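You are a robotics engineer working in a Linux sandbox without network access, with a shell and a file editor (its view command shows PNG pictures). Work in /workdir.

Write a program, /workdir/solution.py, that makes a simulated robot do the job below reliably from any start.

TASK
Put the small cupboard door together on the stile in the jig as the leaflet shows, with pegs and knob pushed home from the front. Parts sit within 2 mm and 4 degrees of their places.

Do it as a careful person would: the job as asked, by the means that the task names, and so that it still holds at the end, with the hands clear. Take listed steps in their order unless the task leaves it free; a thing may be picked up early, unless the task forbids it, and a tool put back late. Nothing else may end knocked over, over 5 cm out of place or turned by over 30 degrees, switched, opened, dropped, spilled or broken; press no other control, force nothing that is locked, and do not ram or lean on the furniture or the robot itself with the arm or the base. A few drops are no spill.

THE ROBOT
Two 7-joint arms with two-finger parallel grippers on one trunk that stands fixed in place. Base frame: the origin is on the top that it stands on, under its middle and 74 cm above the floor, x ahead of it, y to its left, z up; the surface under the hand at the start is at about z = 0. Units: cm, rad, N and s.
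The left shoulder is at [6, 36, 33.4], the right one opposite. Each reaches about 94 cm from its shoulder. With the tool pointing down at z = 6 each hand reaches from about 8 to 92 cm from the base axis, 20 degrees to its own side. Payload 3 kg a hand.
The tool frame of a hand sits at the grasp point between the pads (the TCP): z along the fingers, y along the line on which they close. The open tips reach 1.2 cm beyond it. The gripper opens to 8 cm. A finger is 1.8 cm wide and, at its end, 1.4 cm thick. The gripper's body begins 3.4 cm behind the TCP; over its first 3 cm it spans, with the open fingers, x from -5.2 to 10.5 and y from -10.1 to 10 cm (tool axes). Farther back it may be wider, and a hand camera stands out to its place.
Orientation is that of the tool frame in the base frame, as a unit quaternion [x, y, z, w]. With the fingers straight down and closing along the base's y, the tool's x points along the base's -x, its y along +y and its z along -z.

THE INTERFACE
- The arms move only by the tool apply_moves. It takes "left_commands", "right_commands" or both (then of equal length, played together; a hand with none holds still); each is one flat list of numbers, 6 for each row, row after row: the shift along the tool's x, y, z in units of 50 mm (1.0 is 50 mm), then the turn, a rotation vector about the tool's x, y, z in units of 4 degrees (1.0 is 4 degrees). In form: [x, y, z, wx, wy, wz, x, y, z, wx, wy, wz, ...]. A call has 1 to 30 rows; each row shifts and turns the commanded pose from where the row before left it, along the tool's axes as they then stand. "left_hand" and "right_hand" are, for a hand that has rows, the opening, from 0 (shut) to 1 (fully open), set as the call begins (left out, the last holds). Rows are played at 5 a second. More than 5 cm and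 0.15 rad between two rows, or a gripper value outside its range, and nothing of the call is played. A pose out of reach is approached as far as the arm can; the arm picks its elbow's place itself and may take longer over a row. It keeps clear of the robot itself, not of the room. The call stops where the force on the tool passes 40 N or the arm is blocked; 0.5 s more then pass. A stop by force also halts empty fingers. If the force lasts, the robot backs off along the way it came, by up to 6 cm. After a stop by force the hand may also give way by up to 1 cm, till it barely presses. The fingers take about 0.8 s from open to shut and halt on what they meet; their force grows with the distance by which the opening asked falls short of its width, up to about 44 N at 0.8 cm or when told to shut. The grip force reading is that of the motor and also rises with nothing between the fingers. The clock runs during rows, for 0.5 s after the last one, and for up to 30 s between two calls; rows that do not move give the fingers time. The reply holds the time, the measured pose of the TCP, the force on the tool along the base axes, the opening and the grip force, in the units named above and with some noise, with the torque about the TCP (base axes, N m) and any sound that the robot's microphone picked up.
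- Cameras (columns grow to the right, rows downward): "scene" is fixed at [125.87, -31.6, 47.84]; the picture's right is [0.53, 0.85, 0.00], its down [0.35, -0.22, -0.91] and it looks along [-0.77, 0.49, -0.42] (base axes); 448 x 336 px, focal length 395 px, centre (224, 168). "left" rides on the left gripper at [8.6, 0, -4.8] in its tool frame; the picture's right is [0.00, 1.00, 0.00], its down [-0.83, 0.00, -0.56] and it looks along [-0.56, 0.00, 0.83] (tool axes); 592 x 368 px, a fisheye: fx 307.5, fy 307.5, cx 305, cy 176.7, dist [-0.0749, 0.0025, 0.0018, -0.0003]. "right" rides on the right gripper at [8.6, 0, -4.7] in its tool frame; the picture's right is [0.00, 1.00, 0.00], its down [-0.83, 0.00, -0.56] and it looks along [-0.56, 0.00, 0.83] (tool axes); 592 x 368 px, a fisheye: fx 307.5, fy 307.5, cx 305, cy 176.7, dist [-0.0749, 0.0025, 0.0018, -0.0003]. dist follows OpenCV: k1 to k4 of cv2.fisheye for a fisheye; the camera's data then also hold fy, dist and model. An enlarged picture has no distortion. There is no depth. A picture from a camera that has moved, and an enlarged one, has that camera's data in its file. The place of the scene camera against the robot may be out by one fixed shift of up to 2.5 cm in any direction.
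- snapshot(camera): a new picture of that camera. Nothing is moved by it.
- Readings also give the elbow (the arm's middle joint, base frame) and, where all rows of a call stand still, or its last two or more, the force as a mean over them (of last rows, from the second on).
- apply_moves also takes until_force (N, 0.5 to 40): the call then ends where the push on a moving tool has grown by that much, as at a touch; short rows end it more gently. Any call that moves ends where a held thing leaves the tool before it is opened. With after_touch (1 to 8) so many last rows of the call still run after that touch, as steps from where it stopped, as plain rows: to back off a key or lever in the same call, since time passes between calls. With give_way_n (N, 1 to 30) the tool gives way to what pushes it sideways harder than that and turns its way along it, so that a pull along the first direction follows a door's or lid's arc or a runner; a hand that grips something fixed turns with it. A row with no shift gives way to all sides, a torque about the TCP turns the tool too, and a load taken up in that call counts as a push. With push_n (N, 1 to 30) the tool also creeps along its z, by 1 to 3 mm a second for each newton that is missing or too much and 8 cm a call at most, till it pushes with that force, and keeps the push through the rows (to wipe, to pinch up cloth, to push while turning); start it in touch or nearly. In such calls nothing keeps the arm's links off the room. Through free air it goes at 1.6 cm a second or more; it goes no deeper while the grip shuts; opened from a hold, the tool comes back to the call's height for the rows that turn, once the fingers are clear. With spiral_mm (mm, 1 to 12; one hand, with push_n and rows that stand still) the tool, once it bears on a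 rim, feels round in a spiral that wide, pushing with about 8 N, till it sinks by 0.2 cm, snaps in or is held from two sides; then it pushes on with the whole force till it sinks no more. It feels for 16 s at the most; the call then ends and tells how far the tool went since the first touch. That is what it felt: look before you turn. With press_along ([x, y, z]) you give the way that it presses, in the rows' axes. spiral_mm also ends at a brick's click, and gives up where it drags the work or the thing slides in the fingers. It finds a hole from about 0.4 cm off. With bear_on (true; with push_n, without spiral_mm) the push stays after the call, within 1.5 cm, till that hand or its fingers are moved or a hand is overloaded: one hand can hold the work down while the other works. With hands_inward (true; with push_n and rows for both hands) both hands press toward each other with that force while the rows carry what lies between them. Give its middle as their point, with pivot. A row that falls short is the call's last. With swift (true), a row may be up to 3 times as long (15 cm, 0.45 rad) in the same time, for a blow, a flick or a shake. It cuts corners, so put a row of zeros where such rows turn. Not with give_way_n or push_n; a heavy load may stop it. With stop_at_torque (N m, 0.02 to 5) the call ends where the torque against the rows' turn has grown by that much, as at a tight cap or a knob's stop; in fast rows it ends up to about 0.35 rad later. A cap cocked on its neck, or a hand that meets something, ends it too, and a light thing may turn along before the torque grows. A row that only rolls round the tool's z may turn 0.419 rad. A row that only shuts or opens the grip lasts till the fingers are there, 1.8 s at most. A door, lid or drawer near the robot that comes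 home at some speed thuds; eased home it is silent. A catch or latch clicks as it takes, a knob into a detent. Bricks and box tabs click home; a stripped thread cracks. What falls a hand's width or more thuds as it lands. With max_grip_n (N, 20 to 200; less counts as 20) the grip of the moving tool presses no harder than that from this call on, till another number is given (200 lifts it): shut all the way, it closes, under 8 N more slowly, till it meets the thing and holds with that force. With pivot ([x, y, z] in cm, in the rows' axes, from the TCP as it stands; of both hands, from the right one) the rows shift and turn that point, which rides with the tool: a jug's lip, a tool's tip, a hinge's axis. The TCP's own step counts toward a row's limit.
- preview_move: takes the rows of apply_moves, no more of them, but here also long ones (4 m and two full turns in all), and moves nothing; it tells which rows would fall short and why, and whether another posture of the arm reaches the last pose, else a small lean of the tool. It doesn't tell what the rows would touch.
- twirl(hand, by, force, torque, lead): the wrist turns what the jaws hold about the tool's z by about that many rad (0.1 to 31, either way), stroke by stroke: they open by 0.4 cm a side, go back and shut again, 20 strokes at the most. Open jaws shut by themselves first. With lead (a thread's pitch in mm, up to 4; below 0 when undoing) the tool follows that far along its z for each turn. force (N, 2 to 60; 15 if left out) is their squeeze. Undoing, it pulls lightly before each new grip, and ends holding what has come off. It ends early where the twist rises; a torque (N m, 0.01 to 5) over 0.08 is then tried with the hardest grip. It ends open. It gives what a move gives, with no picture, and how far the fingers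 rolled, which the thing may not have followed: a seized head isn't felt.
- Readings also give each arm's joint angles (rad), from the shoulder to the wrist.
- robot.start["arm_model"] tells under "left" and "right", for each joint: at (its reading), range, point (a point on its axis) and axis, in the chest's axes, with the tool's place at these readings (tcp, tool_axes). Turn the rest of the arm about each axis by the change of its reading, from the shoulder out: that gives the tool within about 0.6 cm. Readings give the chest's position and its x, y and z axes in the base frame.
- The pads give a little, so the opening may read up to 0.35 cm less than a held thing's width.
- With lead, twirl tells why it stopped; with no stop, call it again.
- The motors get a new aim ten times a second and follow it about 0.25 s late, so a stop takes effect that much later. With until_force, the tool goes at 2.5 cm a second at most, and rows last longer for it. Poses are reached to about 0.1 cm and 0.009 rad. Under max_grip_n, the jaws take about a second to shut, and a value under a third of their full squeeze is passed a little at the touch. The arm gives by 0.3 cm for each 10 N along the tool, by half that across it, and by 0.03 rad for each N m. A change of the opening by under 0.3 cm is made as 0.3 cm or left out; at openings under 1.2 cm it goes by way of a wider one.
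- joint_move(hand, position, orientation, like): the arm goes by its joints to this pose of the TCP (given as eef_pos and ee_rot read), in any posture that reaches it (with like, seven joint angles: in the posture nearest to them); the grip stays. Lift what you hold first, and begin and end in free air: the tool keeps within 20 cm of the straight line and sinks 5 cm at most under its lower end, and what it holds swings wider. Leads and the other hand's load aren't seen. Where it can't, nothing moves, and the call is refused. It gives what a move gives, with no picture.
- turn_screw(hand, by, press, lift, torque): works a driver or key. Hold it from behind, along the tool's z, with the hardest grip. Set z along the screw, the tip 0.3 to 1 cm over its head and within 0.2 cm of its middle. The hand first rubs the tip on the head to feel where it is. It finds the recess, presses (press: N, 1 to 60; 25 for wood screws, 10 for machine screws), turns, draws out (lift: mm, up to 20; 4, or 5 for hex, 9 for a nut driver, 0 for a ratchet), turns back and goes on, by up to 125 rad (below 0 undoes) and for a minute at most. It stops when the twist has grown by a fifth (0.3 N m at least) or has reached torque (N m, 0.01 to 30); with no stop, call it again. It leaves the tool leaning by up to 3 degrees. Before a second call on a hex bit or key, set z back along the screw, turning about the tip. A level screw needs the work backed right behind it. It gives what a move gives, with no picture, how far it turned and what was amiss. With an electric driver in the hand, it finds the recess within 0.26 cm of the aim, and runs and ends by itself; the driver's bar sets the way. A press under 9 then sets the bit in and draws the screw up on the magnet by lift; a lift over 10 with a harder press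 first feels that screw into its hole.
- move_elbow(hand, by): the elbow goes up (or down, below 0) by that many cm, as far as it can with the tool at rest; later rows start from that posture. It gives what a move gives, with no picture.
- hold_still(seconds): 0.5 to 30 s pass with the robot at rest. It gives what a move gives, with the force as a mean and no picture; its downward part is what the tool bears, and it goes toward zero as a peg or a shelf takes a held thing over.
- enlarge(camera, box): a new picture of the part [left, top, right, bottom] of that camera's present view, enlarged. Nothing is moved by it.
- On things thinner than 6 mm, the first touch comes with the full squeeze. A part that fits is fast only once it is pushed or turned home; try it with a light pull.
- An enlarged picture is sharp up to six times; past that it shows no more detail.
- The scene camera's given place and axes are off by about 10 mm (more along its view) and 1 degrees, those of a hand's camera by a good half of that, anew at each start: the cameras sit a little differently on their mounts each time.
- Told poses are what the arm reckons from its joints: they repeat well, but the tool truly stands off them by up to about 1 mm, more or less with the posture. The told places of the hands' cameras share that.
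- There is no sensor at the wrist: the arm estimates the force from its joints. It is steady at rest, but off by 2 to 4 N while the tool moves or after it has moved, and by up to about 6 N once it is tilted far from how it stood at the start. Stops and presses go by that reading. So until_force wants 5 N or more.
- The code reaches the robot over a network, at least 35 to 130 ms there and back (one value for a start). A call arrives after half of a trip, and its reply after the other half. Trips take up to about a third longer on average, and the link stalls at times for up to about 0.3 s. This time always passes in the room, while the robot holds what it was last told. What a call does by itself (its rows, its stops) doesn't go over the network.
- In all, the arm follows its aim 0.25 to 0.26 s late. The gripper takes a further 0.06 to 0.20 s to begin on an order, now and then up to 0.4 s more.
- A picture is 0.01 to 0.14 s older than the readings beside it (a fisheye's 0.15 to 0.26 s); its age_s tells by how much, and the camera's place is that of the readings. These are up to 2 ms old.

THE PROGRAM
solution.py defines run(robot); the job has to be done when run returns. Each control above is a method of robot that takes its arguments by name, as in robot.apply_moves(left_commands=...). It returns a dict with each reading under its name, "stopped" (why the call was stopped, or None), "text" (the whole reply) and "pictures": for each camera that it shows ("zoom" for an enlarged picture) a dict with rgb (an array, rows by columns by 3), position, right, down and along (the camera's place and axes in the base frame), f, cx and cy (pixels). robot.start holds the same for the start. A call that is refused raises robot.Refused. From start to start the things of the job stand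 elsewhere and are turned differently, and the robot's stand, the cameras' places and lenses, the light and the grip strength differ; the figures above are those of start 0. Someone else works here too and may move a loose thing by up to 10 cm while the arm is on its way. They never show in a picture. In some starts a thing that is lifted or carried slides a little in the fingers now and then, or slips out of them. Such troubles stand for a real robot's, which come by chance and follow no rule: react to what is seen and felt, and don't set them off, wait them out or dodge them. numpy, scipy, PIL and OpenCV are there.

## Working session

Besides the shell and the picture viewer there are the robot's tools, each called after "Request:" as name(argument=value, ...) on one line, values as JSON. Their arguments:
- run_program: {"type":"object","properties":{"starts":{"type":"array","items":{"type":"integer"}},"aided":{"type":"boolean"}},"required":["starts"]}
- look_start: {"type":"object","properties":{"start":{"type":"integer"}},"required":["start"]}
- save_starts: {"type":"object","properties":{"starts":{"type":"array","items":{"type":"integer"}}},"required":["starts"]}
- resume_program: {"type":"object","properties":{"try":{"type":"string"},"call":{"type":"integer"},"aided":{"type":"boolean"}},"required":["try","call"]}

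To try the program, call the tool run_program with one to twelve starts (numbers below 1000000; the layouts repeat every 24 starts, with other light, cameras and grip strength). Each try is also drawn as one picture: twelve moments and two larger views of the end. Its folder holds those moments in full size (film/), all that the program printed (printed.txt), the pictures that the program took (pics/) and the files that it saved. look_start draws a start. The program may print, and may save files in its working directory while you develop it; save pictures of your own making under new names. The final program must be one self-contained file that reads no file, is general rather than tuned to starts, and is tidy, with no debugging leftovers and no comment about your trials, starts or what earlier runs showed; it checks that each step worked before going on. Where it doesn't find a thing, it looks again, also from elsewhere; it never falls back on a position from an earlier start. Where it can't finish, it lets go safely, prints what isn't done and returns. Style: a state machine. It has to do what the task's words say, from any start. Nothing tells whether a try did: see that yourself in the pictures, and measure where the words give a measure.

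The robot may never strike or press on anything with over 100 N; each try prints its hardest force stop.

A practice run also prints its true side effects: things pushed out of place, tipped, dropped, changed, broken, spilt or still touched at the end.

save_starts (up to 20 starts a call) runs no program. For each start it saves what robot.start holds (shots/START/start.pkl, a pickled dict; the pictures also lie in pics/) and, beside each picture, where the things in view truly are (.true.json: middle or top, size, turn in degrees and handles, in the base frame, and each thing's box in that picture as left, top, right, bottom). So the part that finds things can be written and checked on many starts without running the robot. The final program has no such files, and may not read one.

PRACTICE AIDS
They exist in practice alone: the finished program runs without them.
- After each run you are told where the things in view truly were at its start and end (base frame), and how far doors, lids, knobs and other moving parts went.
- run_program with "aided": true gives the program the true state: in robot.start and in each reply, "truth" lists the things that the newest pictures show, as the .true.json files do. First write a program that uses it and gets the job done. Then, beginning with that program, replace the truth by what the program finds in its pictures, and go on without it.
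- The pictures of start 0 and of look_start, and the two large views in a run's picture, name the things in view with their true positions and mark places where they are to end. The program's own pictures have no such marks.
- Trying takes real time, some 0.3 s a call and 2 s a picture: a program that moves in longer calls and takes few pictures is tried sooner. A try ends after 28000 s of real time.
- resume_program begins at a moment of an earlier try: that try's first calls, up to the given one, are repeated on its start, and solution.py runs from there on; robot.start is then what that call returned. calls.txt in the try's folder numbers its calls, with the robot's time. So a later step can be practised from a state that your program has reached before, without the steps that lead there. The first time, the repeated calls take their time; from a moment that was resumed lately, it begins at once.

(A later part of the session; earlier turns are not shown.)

```bash
cd /workdir; ls; wc -l src/*; cat dev/build.sh; cat src/f_find.py
```

```text
__pycache__
dev
pics
runs
shots
solution.py
src
src_018
src_019
src_022
src_030
src_032
src_033
src_037
start0
   156 src/a_geom.py
   213 src/b_shapes.py
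   127 src/c_models.py
   242 src/d_vision.py
   343 src/e_robot.py
   238 src/f_find.py
   390 src/g_grips.py
   125 src/h_door.py
   412 src/i_bench.py
   575 src/j_job.py
  2821 total
#!/bin/sh
# usage: build.sh [extra files appended before the recorder]; "final" builds without the recorder
cd /workdir
if [ "$1" = final ]; then cat src/*.py | grep -v '# DBG' > solution.py; else cat src/*.py "$@" dev/rec.py > solution.py; fi
python3 -m py_compile solution.py && wc -l solution.py


# ----------------------------------------------------------------------------
# Finding things
# ----------------------------------------------------------------------------
def on_table(places):
    """Poses from rows of x, y and turn."""
    places = np.atleast_2d(places)
    m = np.tile(np.eye(4), (len(places), 1, 1))
    m[:, 0, 0] = m[:, 1, 1] = np.cos(places[:, 2])
    m[:, 1, 0], m[:, 0, 1] = np.sin(places[:, 2]), -np.sin(places[:, 2])
    m[:, :2, 3] = places[:, :2]
    return m


def likeness(views, images, poses, points, pattern):
    """How well the images, read at the points of each pose, follow the pattern (-1 to 1)."""
    score = np.zeros(len(poses))
    for first in range(0, len(poses), 2000):
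        part = poses[first:first + 2000]
        world = points @ part[:, :3, :3].transpose(0, 2, 1) + part[:, None, :3, 3]
        total, weight = 0, 0.35 * len(points)
        for view, image in zip(views, images):
            pixels, seen = view.project(world)
            values = view.pick(image, pixels)
            count = np.maximum(seen.sum(axis=1), 1)
            a = (values - ((values * seen).sum(axis=1) / count)[:, None]) * seen
            b = (pattern - ((pattern * seen).sum(axis=1) / count)[:, None]) * seen
            total += count * (a * b).sum(axis=1) / np.sqrt(
                ((a * a).sum(axis=1) + 0.002 * count) * ((b * b).sum(axis=1) + 0.05 * count))
            weight += count
        score[first:first + 2000] = total / weight
    return score


def climb(score, places, spread, rng, rounds=7, width=20):
    """The best place near the most promising ones, and its score."""
    values = score(places)
    for k in range(rounds):
        best = np.argsort(-values)[:max(3, width - 4 * k)]
        trials = np.repeat(places[best], 30, axis=0)
        trials += rng.normal(size=trials.shape) * spread * 0.7 ** k
        places, values = np.vstack([places[best], trials]), np.concatenate([values[best], score(trials)])
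    return places[values.argmax()], values.max()


def edge_maps(view, reach):
    """For four directions, how near each pixel is to an edge across that direction (0 to 1)."""
    right, down = (cv2.Sobel(view.layers, cv2.CV_32F, k, 1 - k, scale=0.25) for k in (1, 0))
    maps = []
    for angle in np.arange(4) * math.pi / 4:
        across = norm(math.cos(angle) * right + math.sin(angle) * down, axis=2)
        aslant = norm(math.cos(angle) * down - math.sin(angle) * right, axis=2)
        edge = (across > FAINT + 0.015) & (across > 1.3 * aslant)
        maps.append(np.exp(-cv2.distanceTransform((~edge).astype(np.uint8), cv2.DIST_L2, 3) / reach))
    return np.array(maps)


def seek(views, body, pivot, spread, slack, around, rng):
    """Search round the body's pose, so far in the pivot's frame, and fit it where its edges match best.

    Returns the share of its edge points that lie on an edge.
    """
    start, screens, probes = body.pose, boxes_of(set(around) | {body}), []
    for view in views:
        points, normals = view.outline(body, screens, 80)
        if len(points) > 10:
            directions = np.round(np.arctan2(normals[:, 1], normals[:, 0]) / (math.pi / 4)).astype(int) % 4
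            probes.append((view, points, directions, edge_maps(view, 0.15 * view.f / norm(body.middle - view.eye))))

    def score(steps):
        poses, total = pivot @ twist(steps) @ inv(pivot) @ start, np.zeros(len(steps))
        for view, points, directions, maps in probes:
            pixels, seen = view.project(points @ poses[:, :3, :3].transpose(0, 2, 1) + poses[:, None, :3, 3])
            column, row = (np.where(seen[..., None], pixels, 0) + 0.5).astype(int).transpose(2, 0, 1)
            total += np.where(seen, maps[directions, row, column], 0.35).mean(axis=1)
        return total

    trials = []
    for wide in (0, 0.4, 1, 1):
        step = np.zeros(6)
        if wide:
            step, _ = climb(score, wide * rng.uniform(-1, 1, (2500, 6)) * spread, 0.1 * np.array(spread), rng, 5)
        body.pose = pivot @ twist(step) @ inv(pivot) @ start
        share, count = fit(views, {body: (pivot, slack)}, around, reach=(0.3, 0.15, 0.08), count=150)[body]
        trials.append((share * min(1, count / 40), body.pose))
        if trials[-1][0] > 0.82:
            break
    share, body.pose = max(trials, key=lambda trial: trial[0])
    log("seek", body.kind, [round(t[0], 2) for t in trials], untwist(inv(pivot) @ body.pose @ inv(start) @ pivot))  # DBG
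    return share


def find_board(views, rng, near=None):
    """The board's pose from its colours: blue within its rim, wood in the jig, cherry in the racks."""
    blue = np.vstack([grid(np.arange(-33, 34, 6), (-15, -5, 0, 10, 15), [DECK]),
                      grid((-33, 33), np.arange(-12, 13, 4), [DECK])])
    table = np.vstack([grid(np.arange(-33, 34, 4), (-19.5, 19.5), [DECK]),
                       grid((-37.5, 37.5), np.arange(-16, 17, 3), [DECK])])
    wood = np.vstack([grid(np.arange(-11, 12, 2), [5], [7.2]), grid(np.arange(-11, 12, 3), [-11], [3.4])])
    cherry = grid((23, 25, 27), (4, 11.5), (6, 9))
    points = np.vstack([blue, table, wood, cherry])
    pattern = np.repeat([-1.0, 0.2, 1.0, 2.0], [len(blue), len(table), len(wood), len(cherry)])
    images = [cv2.GaussianBlur(np.clip(v.warmth, -0.45, 0.3), (0, 0), v.f / 200) for v in views]
    if near is None:
        places = grid(np.arange(20, 85, 3.5), np.arange(-45, 46, 3.5), np.arange(0, 360, 7.5) * DEG)
    else:
        places = grid(np.arange(-12, 13, 2), np.arange(-12, 13, 2), np.arange(-12, 13, 3) * DEG)
        places += near[0, 3], near[1, 3], math.atan2(near[1, 0], near[0, 0])
    place, score = climb(lambda p: likeness(views, images, on_table(p), points, pattern),
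                         places, np.array([1.5, 1.5, 0.05]), rng)
    return on_table(place)[0], score


def find_leaflet(views, board, rng):
    """The leaflet behind the board: a white sheet against all that is round it."""
    rings = [np.vstack([grid(np.arange(-20, 21, 2), (-out, 29.7 + out), [0]),
                        grid((-21 - out, 21 + out), np.arange(1, 29, 2), [0])]) for out in (-1.2, -0.4, 0.4, 1.2)]
    points = carry(LEAFLET_SLOPE, np.vstack(rings))
    pattern = np.repeat([1.0, -1.0], len(points) // 2)
    images = [cv2.GaussianBlur(np.log(v.light + 12) + np.minimum(v.warmth, 0.08), (0, 0), v.f / 200) for v in views]
    places = grid(np.arange(-24, 25, 2), np.arange(14, 42, 1.5), np.arange(-30, 31, 4) * DEG)
    place, score = climb(lambda p: likeness(views, images, board.pose @ on_table(p), points, pattern),
                         places, np.array([1.0, 1.0, 0.03]), rng)
    return board.pose @ on_table(place)[0], score


class Hull:
    """Where in space all pictures show wood that belongs to no known body.

    The floor is as warm as wood, so only wood seen against the board, the table round it or,
    for less, the leaflet counts as proof.
    """

    def __init__(self, views, board, known):
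        self.views, self.board, self.maps = views, board, []
        self.solids = boxes_of(known) + Boxes.span(both(99), both(99), (-9, 0)).at(board.pose)
        raised = boxes_of([b for b in known if b.kind != "leaflet"])
        raised = raised.only(raised.halves[:, 0] < 30).grown(0.05)
        ground = Boxes.span((-56, 48), (-21, 36), (-0.1, 0)).at(board.pose)
        for view in views:
            shown = view.valid & ~view.covered(raised + view.robot_boxes)
            paper = view.covered(boxes_of([b for b in known if b.kind == "leaflet"]))
            pale = view.blue(board, known) + 0.26
            if (paper & shown).sum() > 2000:
                pale = np.where(paper, np.clip(np.percentile(view.warmth[paper & shown], 35), pale, pale + 0.08), pale)
            wood = np.clip((view.warmth - pale) / 0.1, 0, 1)
            doubt = np.log(0.2 + 0.8 * cv2.dilate(wood, np.ones((2, 2))))
            proof = np.where(paper, 0.3, view.covered(ground))
            self.maps.append((np.dstack([doubt, proof, np.ones_like(proof)]) * shown[..., None]).astype(np.float32))

    def at(self, points, enough=2):
        """How sure the pictures are of wood at each point (0 to 1), if so many proofs are enough."""
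        total = 0
        for view, image in zip(self.views, self.maps):
            pixels, seen = view.project(points)
            total = total + seen[..., None] * view.pick(image, pixels)
        return np.exp(total[..., 0]) * np.minimum(total[..., 1] / enough, 1) * np.clip((total[..., 2] - 1) / 2, 0, 1)

    def filling(self, poses, inner, outer=None):
        """How well a shape with these inner and outer points fills the hull at each pose."""
        spots = inner @ poses[:, :3, :3].transpose(0, 2, 1) + poses[:, None, :3, 3]
        if outer is None:
            return self.at(spots).mean(axis=1)
        flat = spots.reshape(-1, 3)
        near = self.solids.only(self.solids.distances(flat[::97]).min(axis=1) < 2)
        free = (near.distances(flat).min(axis=0, initial=1) > -0.05).reshape(spots.shape[:2])
        return (self.at(spots) * free).mean(axis=1) - 0.6 * self.filling(poses, outer)

    def lumps(self, near, within, step):
        """The connected parts of the hull within so far from a point, as lists of points, the surest first."""
        middle = carry(inv(self.board.pose), near)
        cells = [np.arange(max(m - within, low), min(m + within, high), step)
                 for m, low, high in zip(middle, (-52, -22), (46, 36))]
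        points = carry(self.board.pose, np.stack(np.meshgrid(*cells, np.arange(0.5, 16, step)), axis=-1))
        inside = np.array([self.at(layer) > 0.4 for layer in points])
        inside[inside] = self.solids.distances(points[inside]).min(axis=0) > 0.25
        labels, count = ndimage.label(inside, np.ones((3, 3, 3)))
        return sorted((points[labels == k + 1] for k in range(count)),
                      key=lambda lump: -np.sort(self.at(lump, len(self.views)))[-50:].sum())

    def guesses(self, shape, lump, step, rng):
        """The likeliest poses of the shape in a lump whose points lie so far apart."""
        inner, outer = shape.probes(0.2 * step, 60), shape.probes(-0.3 - 0.3 * step, 40)
        seeds = rng.permutation(lump)[:200]
        poses = np.tile(TURNS, (len(seeds), 1, 1))
        poses[:, :3, 3] = np.repeat(seeds, len(TURNS), axis=0)
        poses = poses[np.argsort(-self.filling(poses, 0.8 * inner[:3]))[:5000]]
        poses = poses[np.argsort(-self.filling(poses, inner[:20]))[:800]]
        scores, found = self.filling(poses, inner, outer), []
        for _ in range(4):
            start = poses[scores.argmax()]
            scores[(norm(poses[:, :3, 3] - start[:3, 3], axis=1) < 0.3 * norm(inner[0]))
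                   & (np.abs(np.einsum("nab,ab->nb", poses[:, :3, :3], start[:3, :3])).min(axis=1) > 0.8)] = -1
            best, score = climb(lambda p: self.filling(start @ twist(p), inner, outer), np.zeros((1, 6)),
                                np.repeat([0.4 * step, 0.1], 3), rng, 6, 4)
            if score > 0.35:
                found.append(start @ twist(best))
        return found


TURNS = np.array([turn(Z, a) @ m for a in np.arange(0, 360, 12) * DEG for m in (np.eye(4), turn(X, 90 * DEG), turn(Y, 90 * DEG))]
                 + [pose(m) for m in Rotation.random(200, 1).as_matrix()])


def levelled(m):
    """The pose tipped so that its most upright axis is plumb."""
    axis = m[:3, np.abs(m[2, :3]).argmax()]
    tip = Rotation.align_vectors([np.sign(axis[2]) * Z], [axis])[0].as_matrix()
    return pose(tip @ m[:3, :3], m[:3, 3])


def find_part(kind, shape, views, board, known, rng, near, within):
    """The pose of a shape, lying anyhow so far from a point, that the known bodies do not account for; or None.

    A heap fills more of the hull than one part does, so the last round also seeks round each guess.
    """
    extent = np.ptp(shape.edges[:, 0], axis=0)
    step, hull = min(1.0, 0.1 * extent.max()), Hull(views, board, known)
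    lumps = [lump for lump in hull.lumps(near, within, step) if len(lump) * step ** 3 > 0.12 * extent.prod()]
    best, found, slack = 0.62, None, [0.6, 0.6, 0.6, 0.15, 0.15, 0.15]
    for lump, heap in [(lump, False) for lump in lumps[:1] + lumps[:4]] + [(lump, True) for lump in lumps[:2]]:
        if heap and best > 0.72:
            break
        for m in hull.guesses(shape, lump, step, rng):
            for start in (m, levelled(m), levelled(m) @ turn(np.eye(3)[extent.argmax()], 90 * DEG)):
                body = Body(kind, shape, start)
                if heap and start is not m:
                    seek(views, body, shift(*body.middle), [1.8 * step] * 3 + [0.03, 0.03, 0.15], slack, known, rng)
                share, count = fit(views, {body: slack}, known, reach=(0.7, 0.35, 0.15), count=60)[body]
                share *= min(1, count / 120)
                if share > best and shape.boxes.gaps(body.pose[None], hull.solids)[0] > -0.4:
                    best, found = share, body.pose
            if best > 0.8:
                log("find", kind, round(best, 2))  # DBG
                return found
    log("find weak", kind, round(best, 2))  # DBG
    return found
```

```bash
cd /workdir; cat src/a_geom.py src/b_shapes.py src/c_models.py
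```

```text
import collections
import contextlib
import enum
import functools
import itertools
import math

import cv2
import numpy as np
from scipy import ndimage
from scipy.sparse.csgraph import dijkstra
from scipy.spatial.transform import Rotation

# ----------------------------------------------------------------------------
# Geometry helpers (cm, rad; poses are 4 x 4 matrices)
# ----------------------------------------------------------------------------
X, Y, Z = np.eye(3)
DEG = math.pi / 180
inv = np.linalg.inv
norm = np.linalg.norm


def pose(rot=None, pos=(0, 0, 0)):
    m = np.eye(4)
    if rot is not None:
        m[:3, :3] = rot
    m[:3, 3] = pos
    return m


def shift(x=0.0, y=0.0, z=0.0):
    return pose(None, (x, y, z))


def turn(axis, angle):
    return pose(Rotation.from_rotvec(np.asarray(axis, float) * angle).as_matrix())


def twist(v):
    """Pose from three shifts and a rotation vector, or poses from rows of them."""
    v = np.array(v, float)
    m = np.tile(np.eye(4), v.shape[:-1] + (1, 1))
    m[..., :3, :3], m[..., :3, 3] = Rotation.from_rotvec(v[..., 3:]).as_matrix(), v[..., :3]
    return m


def rotvec(m):
    return Rotation.from_matrix(m[..., :3, :3]).as_rotvec()


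def untwist(m):
    return np.concatenate([m[:3, 3], rotvec(m)])


def moved(m, by):
    out = m.copy()
    out[:3, 3] += by
    return out


def carry(m, points):
    return np.asarray(points, float) @ m[:3, :3].T + m[:3, 3]


def unit(v):
    v = np.asarray(v, float)
    return v / np.maximum(norm(v, axis=-1, keepdims=True), 1e-12)


def grid(*axes):
    return np.array(list(itertools.product(*axes)), float)


CORNERS = grid((-1, 1), (-1, 1), (-1, 1))


def frame(z, y, pos):
    """Pose with the given z axis and a y axis as near to y as may be."""
    z = unit(z)
    y = unit(y - z * np.dot(y, z))
    return pose(np.column_stack([np.cross(y, z), y, z]), pos)


def apart(a, b):
    d = untwist(inv(a) @ b)
    return norm(d[:3]), norm(d[3:])


def between(a, b, s):
    rot = a[:3, :3] @ Rotation.from_rotvec(s * rotvec(inv(a) @ b)).as_matrix()
    return pose(rot, a[:3, 3] + s * (b[:3, 3] - a[:3, 3]))


class Chain:
    """Kinematics of one arm, for many postures at once."""

    def __init__(self, model, chest):
        self.at = np.array(model["at"])
        self.low, self.high = np.array(model["range"]).T
        self.points = carry(chest, model["point"])
        self.axes = unit(np.array(model["axis"]) @ chest[:3, :3].T)
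        rot = Rotation.from_matrix(np.array(model["tool_axes"]).T).as_matrix()
        self.tool = chest @ pose(rot, model["tcp"])
        self.skew = np.array([np.cross(np.eye(3), a) for a in self.axes])

    def links(self, q):
        """How each link has moved from the model's posture: (n, 7, 4, 4)."""
        d = np.atleast_2d(q) - self.at
        out = np.zeros((len(d), 7, 4, 4))
        out[:, :, 3, 3] = 1
        rot = (np.eye(3) + np.sin(d)[..., None, None] * self.skew
               + (1 - np.cos(d))[..., None, None] * (self.skew @ self.skew))
        out[:, :, :3, :3] = rot
        out[:, :, :3, 3] = self.points - np.einsum("njab,jb->nja", rot, self.points)
        for j in range(1, 7):
            out[:, j] = out[:, j - 1] @ out[:, j]
        return out

    def forward(self, q):
        return self.links(q)[:, 6] @ self.tool

    def jacobian(self, q):
        links = self.links(q)
        tool = links[:, 6] @ self.tool
        axes = np.einsum("njab,jb->nja", links[..., :3, :3], self.axes)
        points = np.einsum("njab,jb->nja", links[..., :3, :3], self.points) + links[..., :3, 3]
        slide = np.cross(axes, tool[:, None, :3, 3] - points) / 30
        return tool, np.concatenate([slide, axes], axis=2).transpose(0, 2, 1)

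    def solve(self, goals, seeds, steps=40, centre=0.0):
        """Postures for the goals from the seeds, and which of them arrived."""
        q = np.array(seeds, float).reshape(-1, 7)
        goals = np.broadcast_to(goals, (len(q), 4, 4))
        low, high = self.low + 0.04, self.high - 0.04
        for step in range(steps + 1):
            tool, jac = self.jacobian(q)
            err = np.concatenate([(goals[:, :3, 3] - tool[:, :3, 3]) / 30,
                                  rotvec(goals[:, :3, :3] @ tool[:, :3, :3].transpose(0, 2, 1))], axis=1)
            size = norm(err, axis=1)
            if step == steps or (size.max() < 2e-4 and not centre):
                break
            free = np.clip(np.minimum(q - low, high - q) / 0.15, 0.05, 1)
            weighted = jac * free[:, None, :]
            square = weighted @ jac.transpose(0, 2, 1) + (1e-4 + 0.05 * size ** 2)[:, None, None] * np.eye(6)
            wish = np.zeros_like(q)
            if centre and step < steps - 6:
                wish = centre * (np.exp((self.low - q) / 0.35) - np.exp((q - self.high) / 0.35))
                err = err - np.einsum("nab,nb->na", jac, wish)
            dq = wish + np.einsum("nab,na->nb", weighted, np.linalg.solve(square, err[..., None])[..., 0])
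            dq *= np.minimum(1, 0.6 / np.maximum(np.abs(dq).max(axis=1), 1e-9))[:, None]
            q = np.clip(q + dq, low, high)
        return q, size < 2e-3

    def room(self, q):
        """Distance of the nearest joint from its limit."""
        return np.minimum(q - self.low, self.high - q).min(axis=-1)


# ----------------------------------------------------------------------------
# Shapes: boxes (for hiding and for clearance) and edges (for fitting)
# ----------------------------------------------------------------------------
class Boxes:
    """A set of oriented boxes."""

    def __init__(self, poses=(), halves=()):
        self.poses = np.array(poses, float).reshape(-1, 4, 4)
        self.halves = np.array(halves, float).reshape(-1, 3)

    @staticmethod
    def span(x, y, z):
        low, high = np.sort(np.array([x, y, z], float), axis=1).T
        return Boxes([shift(*(low + high) / 2)], [(high - low) / 2])

    def __add__(self, other):
        return Boxes(np.concatenate([self.poses, other.poses]), np.concatenate([self.halves, other.halves]))

    def __len__(self):
        return len(self.halves)

    def at(self, m):
        return Boxes(m @ self.poses, self.halves)

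    def grown(self, by):
        return Boxes(self.poses, np.maximum(self.halves + by, 0.01))

    def only(self, which):
        return Boxes(self.poses[which], self.halves[which])

    def local(self, points):
        """The points in each box's frame: (boxes, points, 3)."""
        return (points[None] - self.poses[:, None, :3, 3]) @ self.poses[:, :3, :3]

    def distances(self, points):
        """Signed distance of each point from each box: (boxes, points)."""
        d = np.abs(self.local(points)) - self.halves[:, None]
        return norm(np.maximum(d, 0), axis=2) + np.minimum(d.max(axis=2), 0)

    def hide(self, eye, points):
        """Which of the points lie behind a box, seen from the eye."""
        hidden = np.zeros(len(points), bool)
        for m, half in zip(self.poses, self.halves):
            start = (eye - m[:3, 3]) @ m[:3, :3]
            way = (points - eye) @ m[:3, :3]
            way[np.abs(way) < 1e-9] = 1e-9
            middle, width = -start / way, half / np.abs(way)
            enter, leave = (middle - width).max(axis=1), (middle + width).min(axis=1)
            hidden |= (enter < leave) & (enter < 1) & (leave > 0)
        return hidden

    def gaps(self, places, others):
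        """For each place of this set, a lower bound of its distance from the nearest of the other boxes."""
        batches = np.array_split(places, 1 + len(places) // 150)
        return np.concatenate([self.gap_table(some, others).min(axis=1, initial=5.0) for some in batches])

    def gap_table(self, places, others):
        """A lower bound, up to 5, of the distance of this set at each place from each of the other boxes."""
        mine = places[:, None] @ self.poses[None]
        best = np.full((len(places), len(others)), 5.0)
        if not len(others) or not len(self) or not len(places):
            return best
        near = others.distances(mine[..., :3, 3].reshape(-1, 3)).reshape(len(others), len(places), -1)
        o, n, k = np.nonzero(near - norm(self.halves, axis=1) < 3)
        back = others.poses[o, :3, :3].transpose(0, 2, 1)
        rot = back @ mine[n, k, :3, :3]
        t = np.einsum("nab,nb->na", back, mine[n, k, :3, 3] - others.poses[o, :3, 3])
        a, b, size = others.halves[o], self.halves[k], np.abs(rot)
        gap = np.maximum((np.abs(t) - a - np.einsum("nab,nb->na", size, b)).max(axis=1),
                         (np.abs(np.einsum("nab,na->nb", rot, t)) - b
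                          - np.einsum("nab,na->nb", size, a)).max(axis=1))
        for i, j in itertools.product(range(3), range(3)):
            i1, i2, j1, j2 = (i + 1) % 3, (i + 2) % 3, (j + 1) % 3, (j + 2) % 3
            length = np.hypot(rot[:, i1, j], rot[:, i2, j])
            across = (np.abs(t[:, i2] * rot[:, i1, j] - t[:, i1] * rot[:, i2, j])
                      - a[:, i1] * size[:, i2, j] - a[:, i2] * size[:, i1, j]
                      - b[:, j1] * size[:, i, j2] - b[:, j2] * size[:, i, j1])
            gap = np.where(length > 0.05, np.maximum(gap, across / np.maximum(length, 0.05)), gap)
        np.minimum.at(best, (n, o), gap)
        return best


class Shape:
    """The boxes that fill a thing, and its edges.

    An edge is its two ends, the normals of its two faces and, where the thing stands out
    by its colour, the way toward the warmer side.
    """

    def __init__(self):
        self.boxes = Boxes()
        self.edges = np.zeros((0, 5, 3))
        self.smooth = np.zeros(0, bool)

    def edge(self, a, b, one, two, smooth=False, warm=(0, 0, 0)):
        self.edges = np.concatenate([self.edges, [[a, b, unit(one), unit(two), unit(warm)]]])
        self.smooth = np.append(self.smooth, smooth)

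    def place(self, m):
        self.boxes = self.boxes.at(m)
        self.edges = self.edges @ m[:3, :3].T
        self.edges[:, :2] += m[:3, 3]

    def block(self, x, y, z, skip=None, tone=0, solid=True):
        """A box with its twelve edges, less those round the face whose normal is skip."""
        box = Boxes.span(x, y, z)
        if solid:
            self.boxes += box
        middle, half = box.poses[0, :3, 3], box.halves[0]
        for k, s, t in itertools.product(range(3), (-1, 1), (-1, 1)):
            along, one, two = np.eye(3)[k], s * np.eye(3)[(k + 1) % 3], t * np.eye(3)[(k + 2) % 3]
            if skip is None or max(one @ skip, two @ skip) < 0.5:
                self.edge(middle + (one + two - along) * half, middle + (one + two + along) * half,
                          one, two, warm=-tone * (one + two))

    def mark(self, corners, normal):
        """The closed outline of an opening in a face."""
        for a, b in zip(corners, np.roll(corners, -1, axis=0)):
            self.edge(a, b, normal, normal)

    def hole(self, middle, normal, radius):
        one = unit(np.cross(normal, X))
        angles = np.arange(20)[:, None] * math.pi / 10
        ring = np.cos(angles) * one + np.sin(angles) * np.cross(normal, one)
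        self.mark(np.array(middle) + 1.008 * radius * ring, normal)

    def loft(self, rings, smooth=False, ends=(True, True), tone=0):
        """The skin over rings of corners that follow one another along an axis."""
        rings = np.array(rings, float)
        axis = unit(rings[-1].mean(axis=0) - rings[0].mean(axis=0))
        after = np.roll(rings, -1, axis=1)
        faces = unit(np.cross(after[:-1] - rings[:-1], rings[1:] - rings[:-1]))
        outward = rings[0, 0] + after[0, 0] + rings[1, 0] + after[1, 0] - 2 * (rings[0] + rings[1]).mean(axis=0)
        faces *= np.sign(faces[0, 0] @ outward)
        count = rings.shape[1]
        for r, k in itertools.product(range(len(rings)), range(count)):
            first, last = r == 0, r == len(rings) - 1
            if not last:
                one, two = faces[r, k - 1], faces[r, k]
                self.edge(rings[r, k], rings[r + 1, k], one, two, smooth, -tone * (one + two))
            if (ends[0] or not first) and (ends[1] or not last):
                one, two = -axis if first else faces[r - 1, k], axis if last else faces[r, k]
                self.edge(rings[r, k], after[r, k], one, two, smooth, -tone * (one + two))

    @functools.lru_cache
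    def probes(self, depth, count):
        """Points that lie so deep under the skin (outside, if below 0), the most spread out first."""
        rng = np.random.default_rng(0)
        corners = np.concatenate([carry(m, CORNERS * h) for m, h in zip(self.boxes.poses, self.boxes.halves)])
        cloud = rng.uniform(corners.min(axis=0) - 1, corners.max(axis=0) + 1, (30000, 3))
        cloud = cloud[np.abs(self.boxes.distances(cloud).min(axis=0) + depth) < 0.06]
        far, chosen = norm(cloud - cloud.mean(axis=0), axis=1) + 100, []
        for _ in range(count):
            chosen.append(cloud[far.argmax()])
            far = np.minimum(far, norm(cloud - chosen[-1], axis=1))
        return np.array(chosen)

    def turned(self, profile):
        """A lathe-turned thing along y, from pairs of y and radius."""
        angles = np.arange(36) * math.pi / 18
        self.loft([np.column_stack([r * np.cos(angles), np.full(36, y), r * np.sin(angles)])
                   for y, r in profile], smooth=True, tone=1)
        for (y0, r0), (y1, r1) in zip(profile, profile[1:]):
            if abs(y1 - y0) > 0.1:
                r = min(r0, r1)
                for k in range(4):
                    slab = Boxes.span((-0.92 * r, 0.92 * r), (y0, y1), (-0.38 * r, 0.38 * r))
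                    self.boxes += slab.at(turn(Y, k * math.pi / 4))


def oblong(x, y, z):
    return np.array([[x[0], y[0], z], [x[1], y[0], z], [x[1], y[1], z], [x[0], y[1], z]], float)


def both(half, middle=0.0):
    return middle - half, middle + half


class Body:
    """A shape at a pose in the base frame, or riding on another body."""

    def __init__(self, kind, shape, place, base=None):
        self.kind, self.shape, self.base, self.place = kind, shape, base, place

    @property
    def pose(self):
        return self.place if self.base is None else self.base.pose @ self.place

    @pose.setter
    def pose(self, m):
        self.place = m if self.base is None else inv(self.base.pose) @ m

    def ride(self, base):
        m = self.pose
        self.base = base
        self.pose = m

    def lineage(self):
        return [self] + (self.base.lineage() if self.base else [])

    @property
    def boxes(self):
        return self.shape.boxes.at(self.pose)

    @property
    def middle(self):
        return self.pose[:3, 3]


def boxes_of(bodies):
    return sum((b.boxes for b in bodies), Boxes())


# ----------------------------------------------------------------------------
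# The things of the job. Board frame: x along the stiles, y from the door's
# front to its back, z up from the table.
# ----------------------------------------------------------------------------
DECK = 1.4                                   # top of the board
HINGE_AT = shift(0, 5, 6)                    # the hinge stile in the board frame
JOINTS = (-10.0, 0.0, 10.0)                  # mortises along a stile
SOCKETS = [(-25.0, y) for y in (-10.0, -1.0, 8.0)]
SOCKET_TOP = 4.0
PANEL_RACKS = [(25.0, 4.0), (25.0, 11.5)]
PEG_CRADLES = [(x, -11.5) for x in (18.5, 23.0, 27.5, 32.0)]
KNOB_CRADLE = (25.0, -4.5)
CRADLE_TOP = 3.2
SHANK = 1.9                                  # length of a peg's or the knob's shank
GROOVE = 0.32                                # half the width of a groove
HOLE = 0.3                                   # from a stile's middle to its holes
RACKS = {"stile": [shift(0, -11, 3) @ turn(X, math.pi)], "panel": [shift(x, y, 6.45) for x, y in PANEL_RACKS],
         "peg": [shift(x, y, CRADLE_TOP) for x, y in PEG_CRADLES], "knob": [shift(*KNOB_CRADLE, CRADLE_TOP)]}
LEAFLET_SLOPE = shift(0, 0, 0.15) @ turn(X, 60.5 * DEG)


def stile_shape(holes, foot=-1.6):
    """Mortises and groove toward +z."""
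    s = Shape()
    s.block(both(13), both(1), (foot, 1.6), tone=1)
    s.boxes = (Boxes.span(both(13), both(1), (foot, 1.0)) + Boxes.span(both(13), (-1, -0.42), (foot, 1.6))
               + Boxes.span(both(13), (0.42, 1), (foot, 1.6)))
    side = [(-11.04, 0.42), (-8.96, 0.42), (-8.96, GROOVE), (-1.04, GROOVE), (-1.04, 0.42)]
    side += [(-x, y) for x, y in side[::-1]]
    s.mark([(x, y, 1.6) for x, y in side] + [(x, -y, 1.6) for x, y in side[::-1]], Z)
    for face in (-1, 1):
        for x in (-11.04, -8.96, -1.04, 1.04, 8.96, 11.04):
            s.edge((x, face * GROOVE, 1.6), (x, face * GROOVE, 1.0), -face * Y, -face * Y)
        for x in holes:
            s.hole((x, face, HOLE), face * Y, 0.33 if x else 0.38)
    return s


def rail_shape(grooves=()):
    """Length along z, width along x, with grooves on the named sides."""
    s = Shape()
    s.block(both(1.6), both(1), both(4.5), tone=1)
    for end in (-1, 1):
        s.boxes += Boxes.span(both(1), both(0.4), (4.4 * end, 6.8 * end))
        s.loft([oblong(both(1), both(0.4), 4.5 * end), oblong(both(1), both(0.4), 6.75 * end),
                oblong(both(0.85), both(0.25), 6.9 * end)], ends=(False, True), tone=1)
        for face in (-1, 1):
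            s.hole((0, 0.4 * face, (6.1 - HOLE) * end), face * Y, 0.335)
    for side, y in itertools.product(grooves, both(GROOVE)):
        s.edge((1.6 * side, y, -4.5), (1.6 * side, y, 4.5), side * X, side * X)
        for end in (-1, 1):
            s.edge((1.6 * side, y, 4.5 * end), (side, y, 4.5 * end), end * Z, end * Z)
    return s


def panel_shape():
    """Height along z, width along x, a raised field on both faces."""
    s = Shape()
    s.block(both(3.92), both(0.25), both(5.05), tone=1)
    s.boxes += Boxes.span(both(2.25), both(0.65), both(3.4)) + Boxes.span(both(2.65), both(0.45), both(3.8))
    return s


def pin_shape(head, radius):
    """The shank along +y from the shoulder at the origin."""
    s = Shape()
    s.turned(head + [(0, radius), (SHANK - 0.15, radius), (SHANK, radius - 0.15)])
    return s


def board_shape():
    s = Shape()
    s.boxes += Boxes.span(both(35), both(17), (0, DECK))
    for a, b in zip(oblong(both(35), both(17), DECK), np.roll(oblong(both(35), both(17), DECK), -1, axis=0)):
        s.edge(a, b, Z, Z, warm=np.cross(b - a, Z))
    s.block(both(14), (2.8, 7.2), (DECK, 5.2), skip=-Z)
    s.block(both(14), (6.03, 7.2), (5.2, 7.2), skip=-Z)
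    for x, y in SOCKETS:
        s.block(both(2.4, x), both(1.6, y), (DECK, SOCKET_TOP), skip=-Z)
        s.mark(oblong(both(1.05, x), both(0.44, y), SOCKET_TOP), Z)
    for (x, y), side in itertools.product(PANEL_RACKS, (-1, 1)):
        s.block((x + 3.03 * side, x + 4.83 * side), both(1.1, y), (DECK, 3.9), skip=-Z, solid=False)
        for inner, across in ((4.0, both(1.1, y)), (3.03, (y - 1.1, y - 0.3)), (3.03, (y + 0.3, y + 1.1))):
            s.boxes += Boxes.span((x + inner * side, x + 4.83 * side), across, (DECK, 3.9))
    for (x, y), side in itertools.product(PEG_CRADLES + [KNOB_CRADLE], (-1, 1)):
        s.block((x + 0.33 * side, x + 0.8 * side), (y + 0.4, y + 1.7), (DECK, CRADLE_TOP), skip=-Z)
    for x, y in PEG_CRADLES:
        s.boxes += Boxes.span(both(0.25, x), (y - 0.9, y - 0.3), (DECK, 2.55))
    s.boxes += Boxes.span(both(0.25, KNOB_CRADLE[0]), both(0.3, KNOB_CRADLE[1] - 1.65), (DECK, 2.1))
    return s


def leaflet_shape():
    """The sheet rises from its front edge, at the origin, toward +y."""
    s = Shape()
    s.mark(oblong(both(21), (0, 29.7), 0), Z)
    s.boxes += Boxes.span(both(21), (0, 30.3), (-0.5, 0))
    s.place(LEAFLET_SLOPE)
    for y in (3, 7, 11, 15):
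        s.boxes += Boxes.span(both(21), (y, 19.3), (0, 1.7 * y))
    return s


BOARD, LEAFLET = board_shape(), leaflet_shape()
HINGE_STILE, KNOB_STILE = stile_shape(JOINTS[::2], foot=-0.8), stile_shape(JOINTS)
RAIL, END_RAIL, MIDDLE_RAIL, PANEL = rail_shape(), rail_shape([1]), rail_shape([-1, 1]), panel_shape()
PEG = pin_shape([(-1.2, 0.45), (-0.95, 0.65), (0, 0.65)], 0.3)
KNOB = pin_shape([(-2.4, 0.58), (-2.0, 1.1), (-1.3, 1.1), (-0.7, 0.55), (-0.15, 0.8), (0, 0.8)], 0.35)

# The hand in its tool frame: body, flange, wrist knob, counter box, camera and its stalk.
HAND = (Boxes.span(both(2.1), (-10.2, 10.2), (-11, -3.4)) + Boxes.span(both(3.1), both(6), (-11.5, -7))
        + Boxes.span(both(4.2), both(4.2), (-17, -11.3)) + Boxes.span((-5.2, -2), both(1.8), (-8.5, -4.5))
        + Boxes.span((0, 9), both(2.4), (-16, -11.5)).at(turn(Z, 225 * DEG))
        + Boxes.span(both(1.6), both(1.6), both(1.4)).at(shift(9.6, 0, -7) @ turn(Y, -34 * DEG))
        + Boxes.span((2, 9), both(0.6), (-10, -7)))
CAMERA_MOUNT = frame(np.array([-0.562, 0, 0.827]), np.array([-0.827, 0, -0.562]), (8.6, 0, -4.75))


def fingers(gap):
    boxes = Boxes()
    for side in (-1, 1):
        boxes += Boxes.span(both(0.9), (side * gap / 2, side * (gap / 2 + 1.4)), (-1.0, 1.2))
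        boxes += Boxes.span(both(1.0), (side * (gap / 2 + 0.6), side * (gap / 2 + 2.0)), (-1.9, -0.9))
        boxes += Boxes.span(both(1.1), (side * (gap / 2 + 1.1), side * (gap / 2 + 2.65)), (-3.5, -1.9))
    return boxes
```

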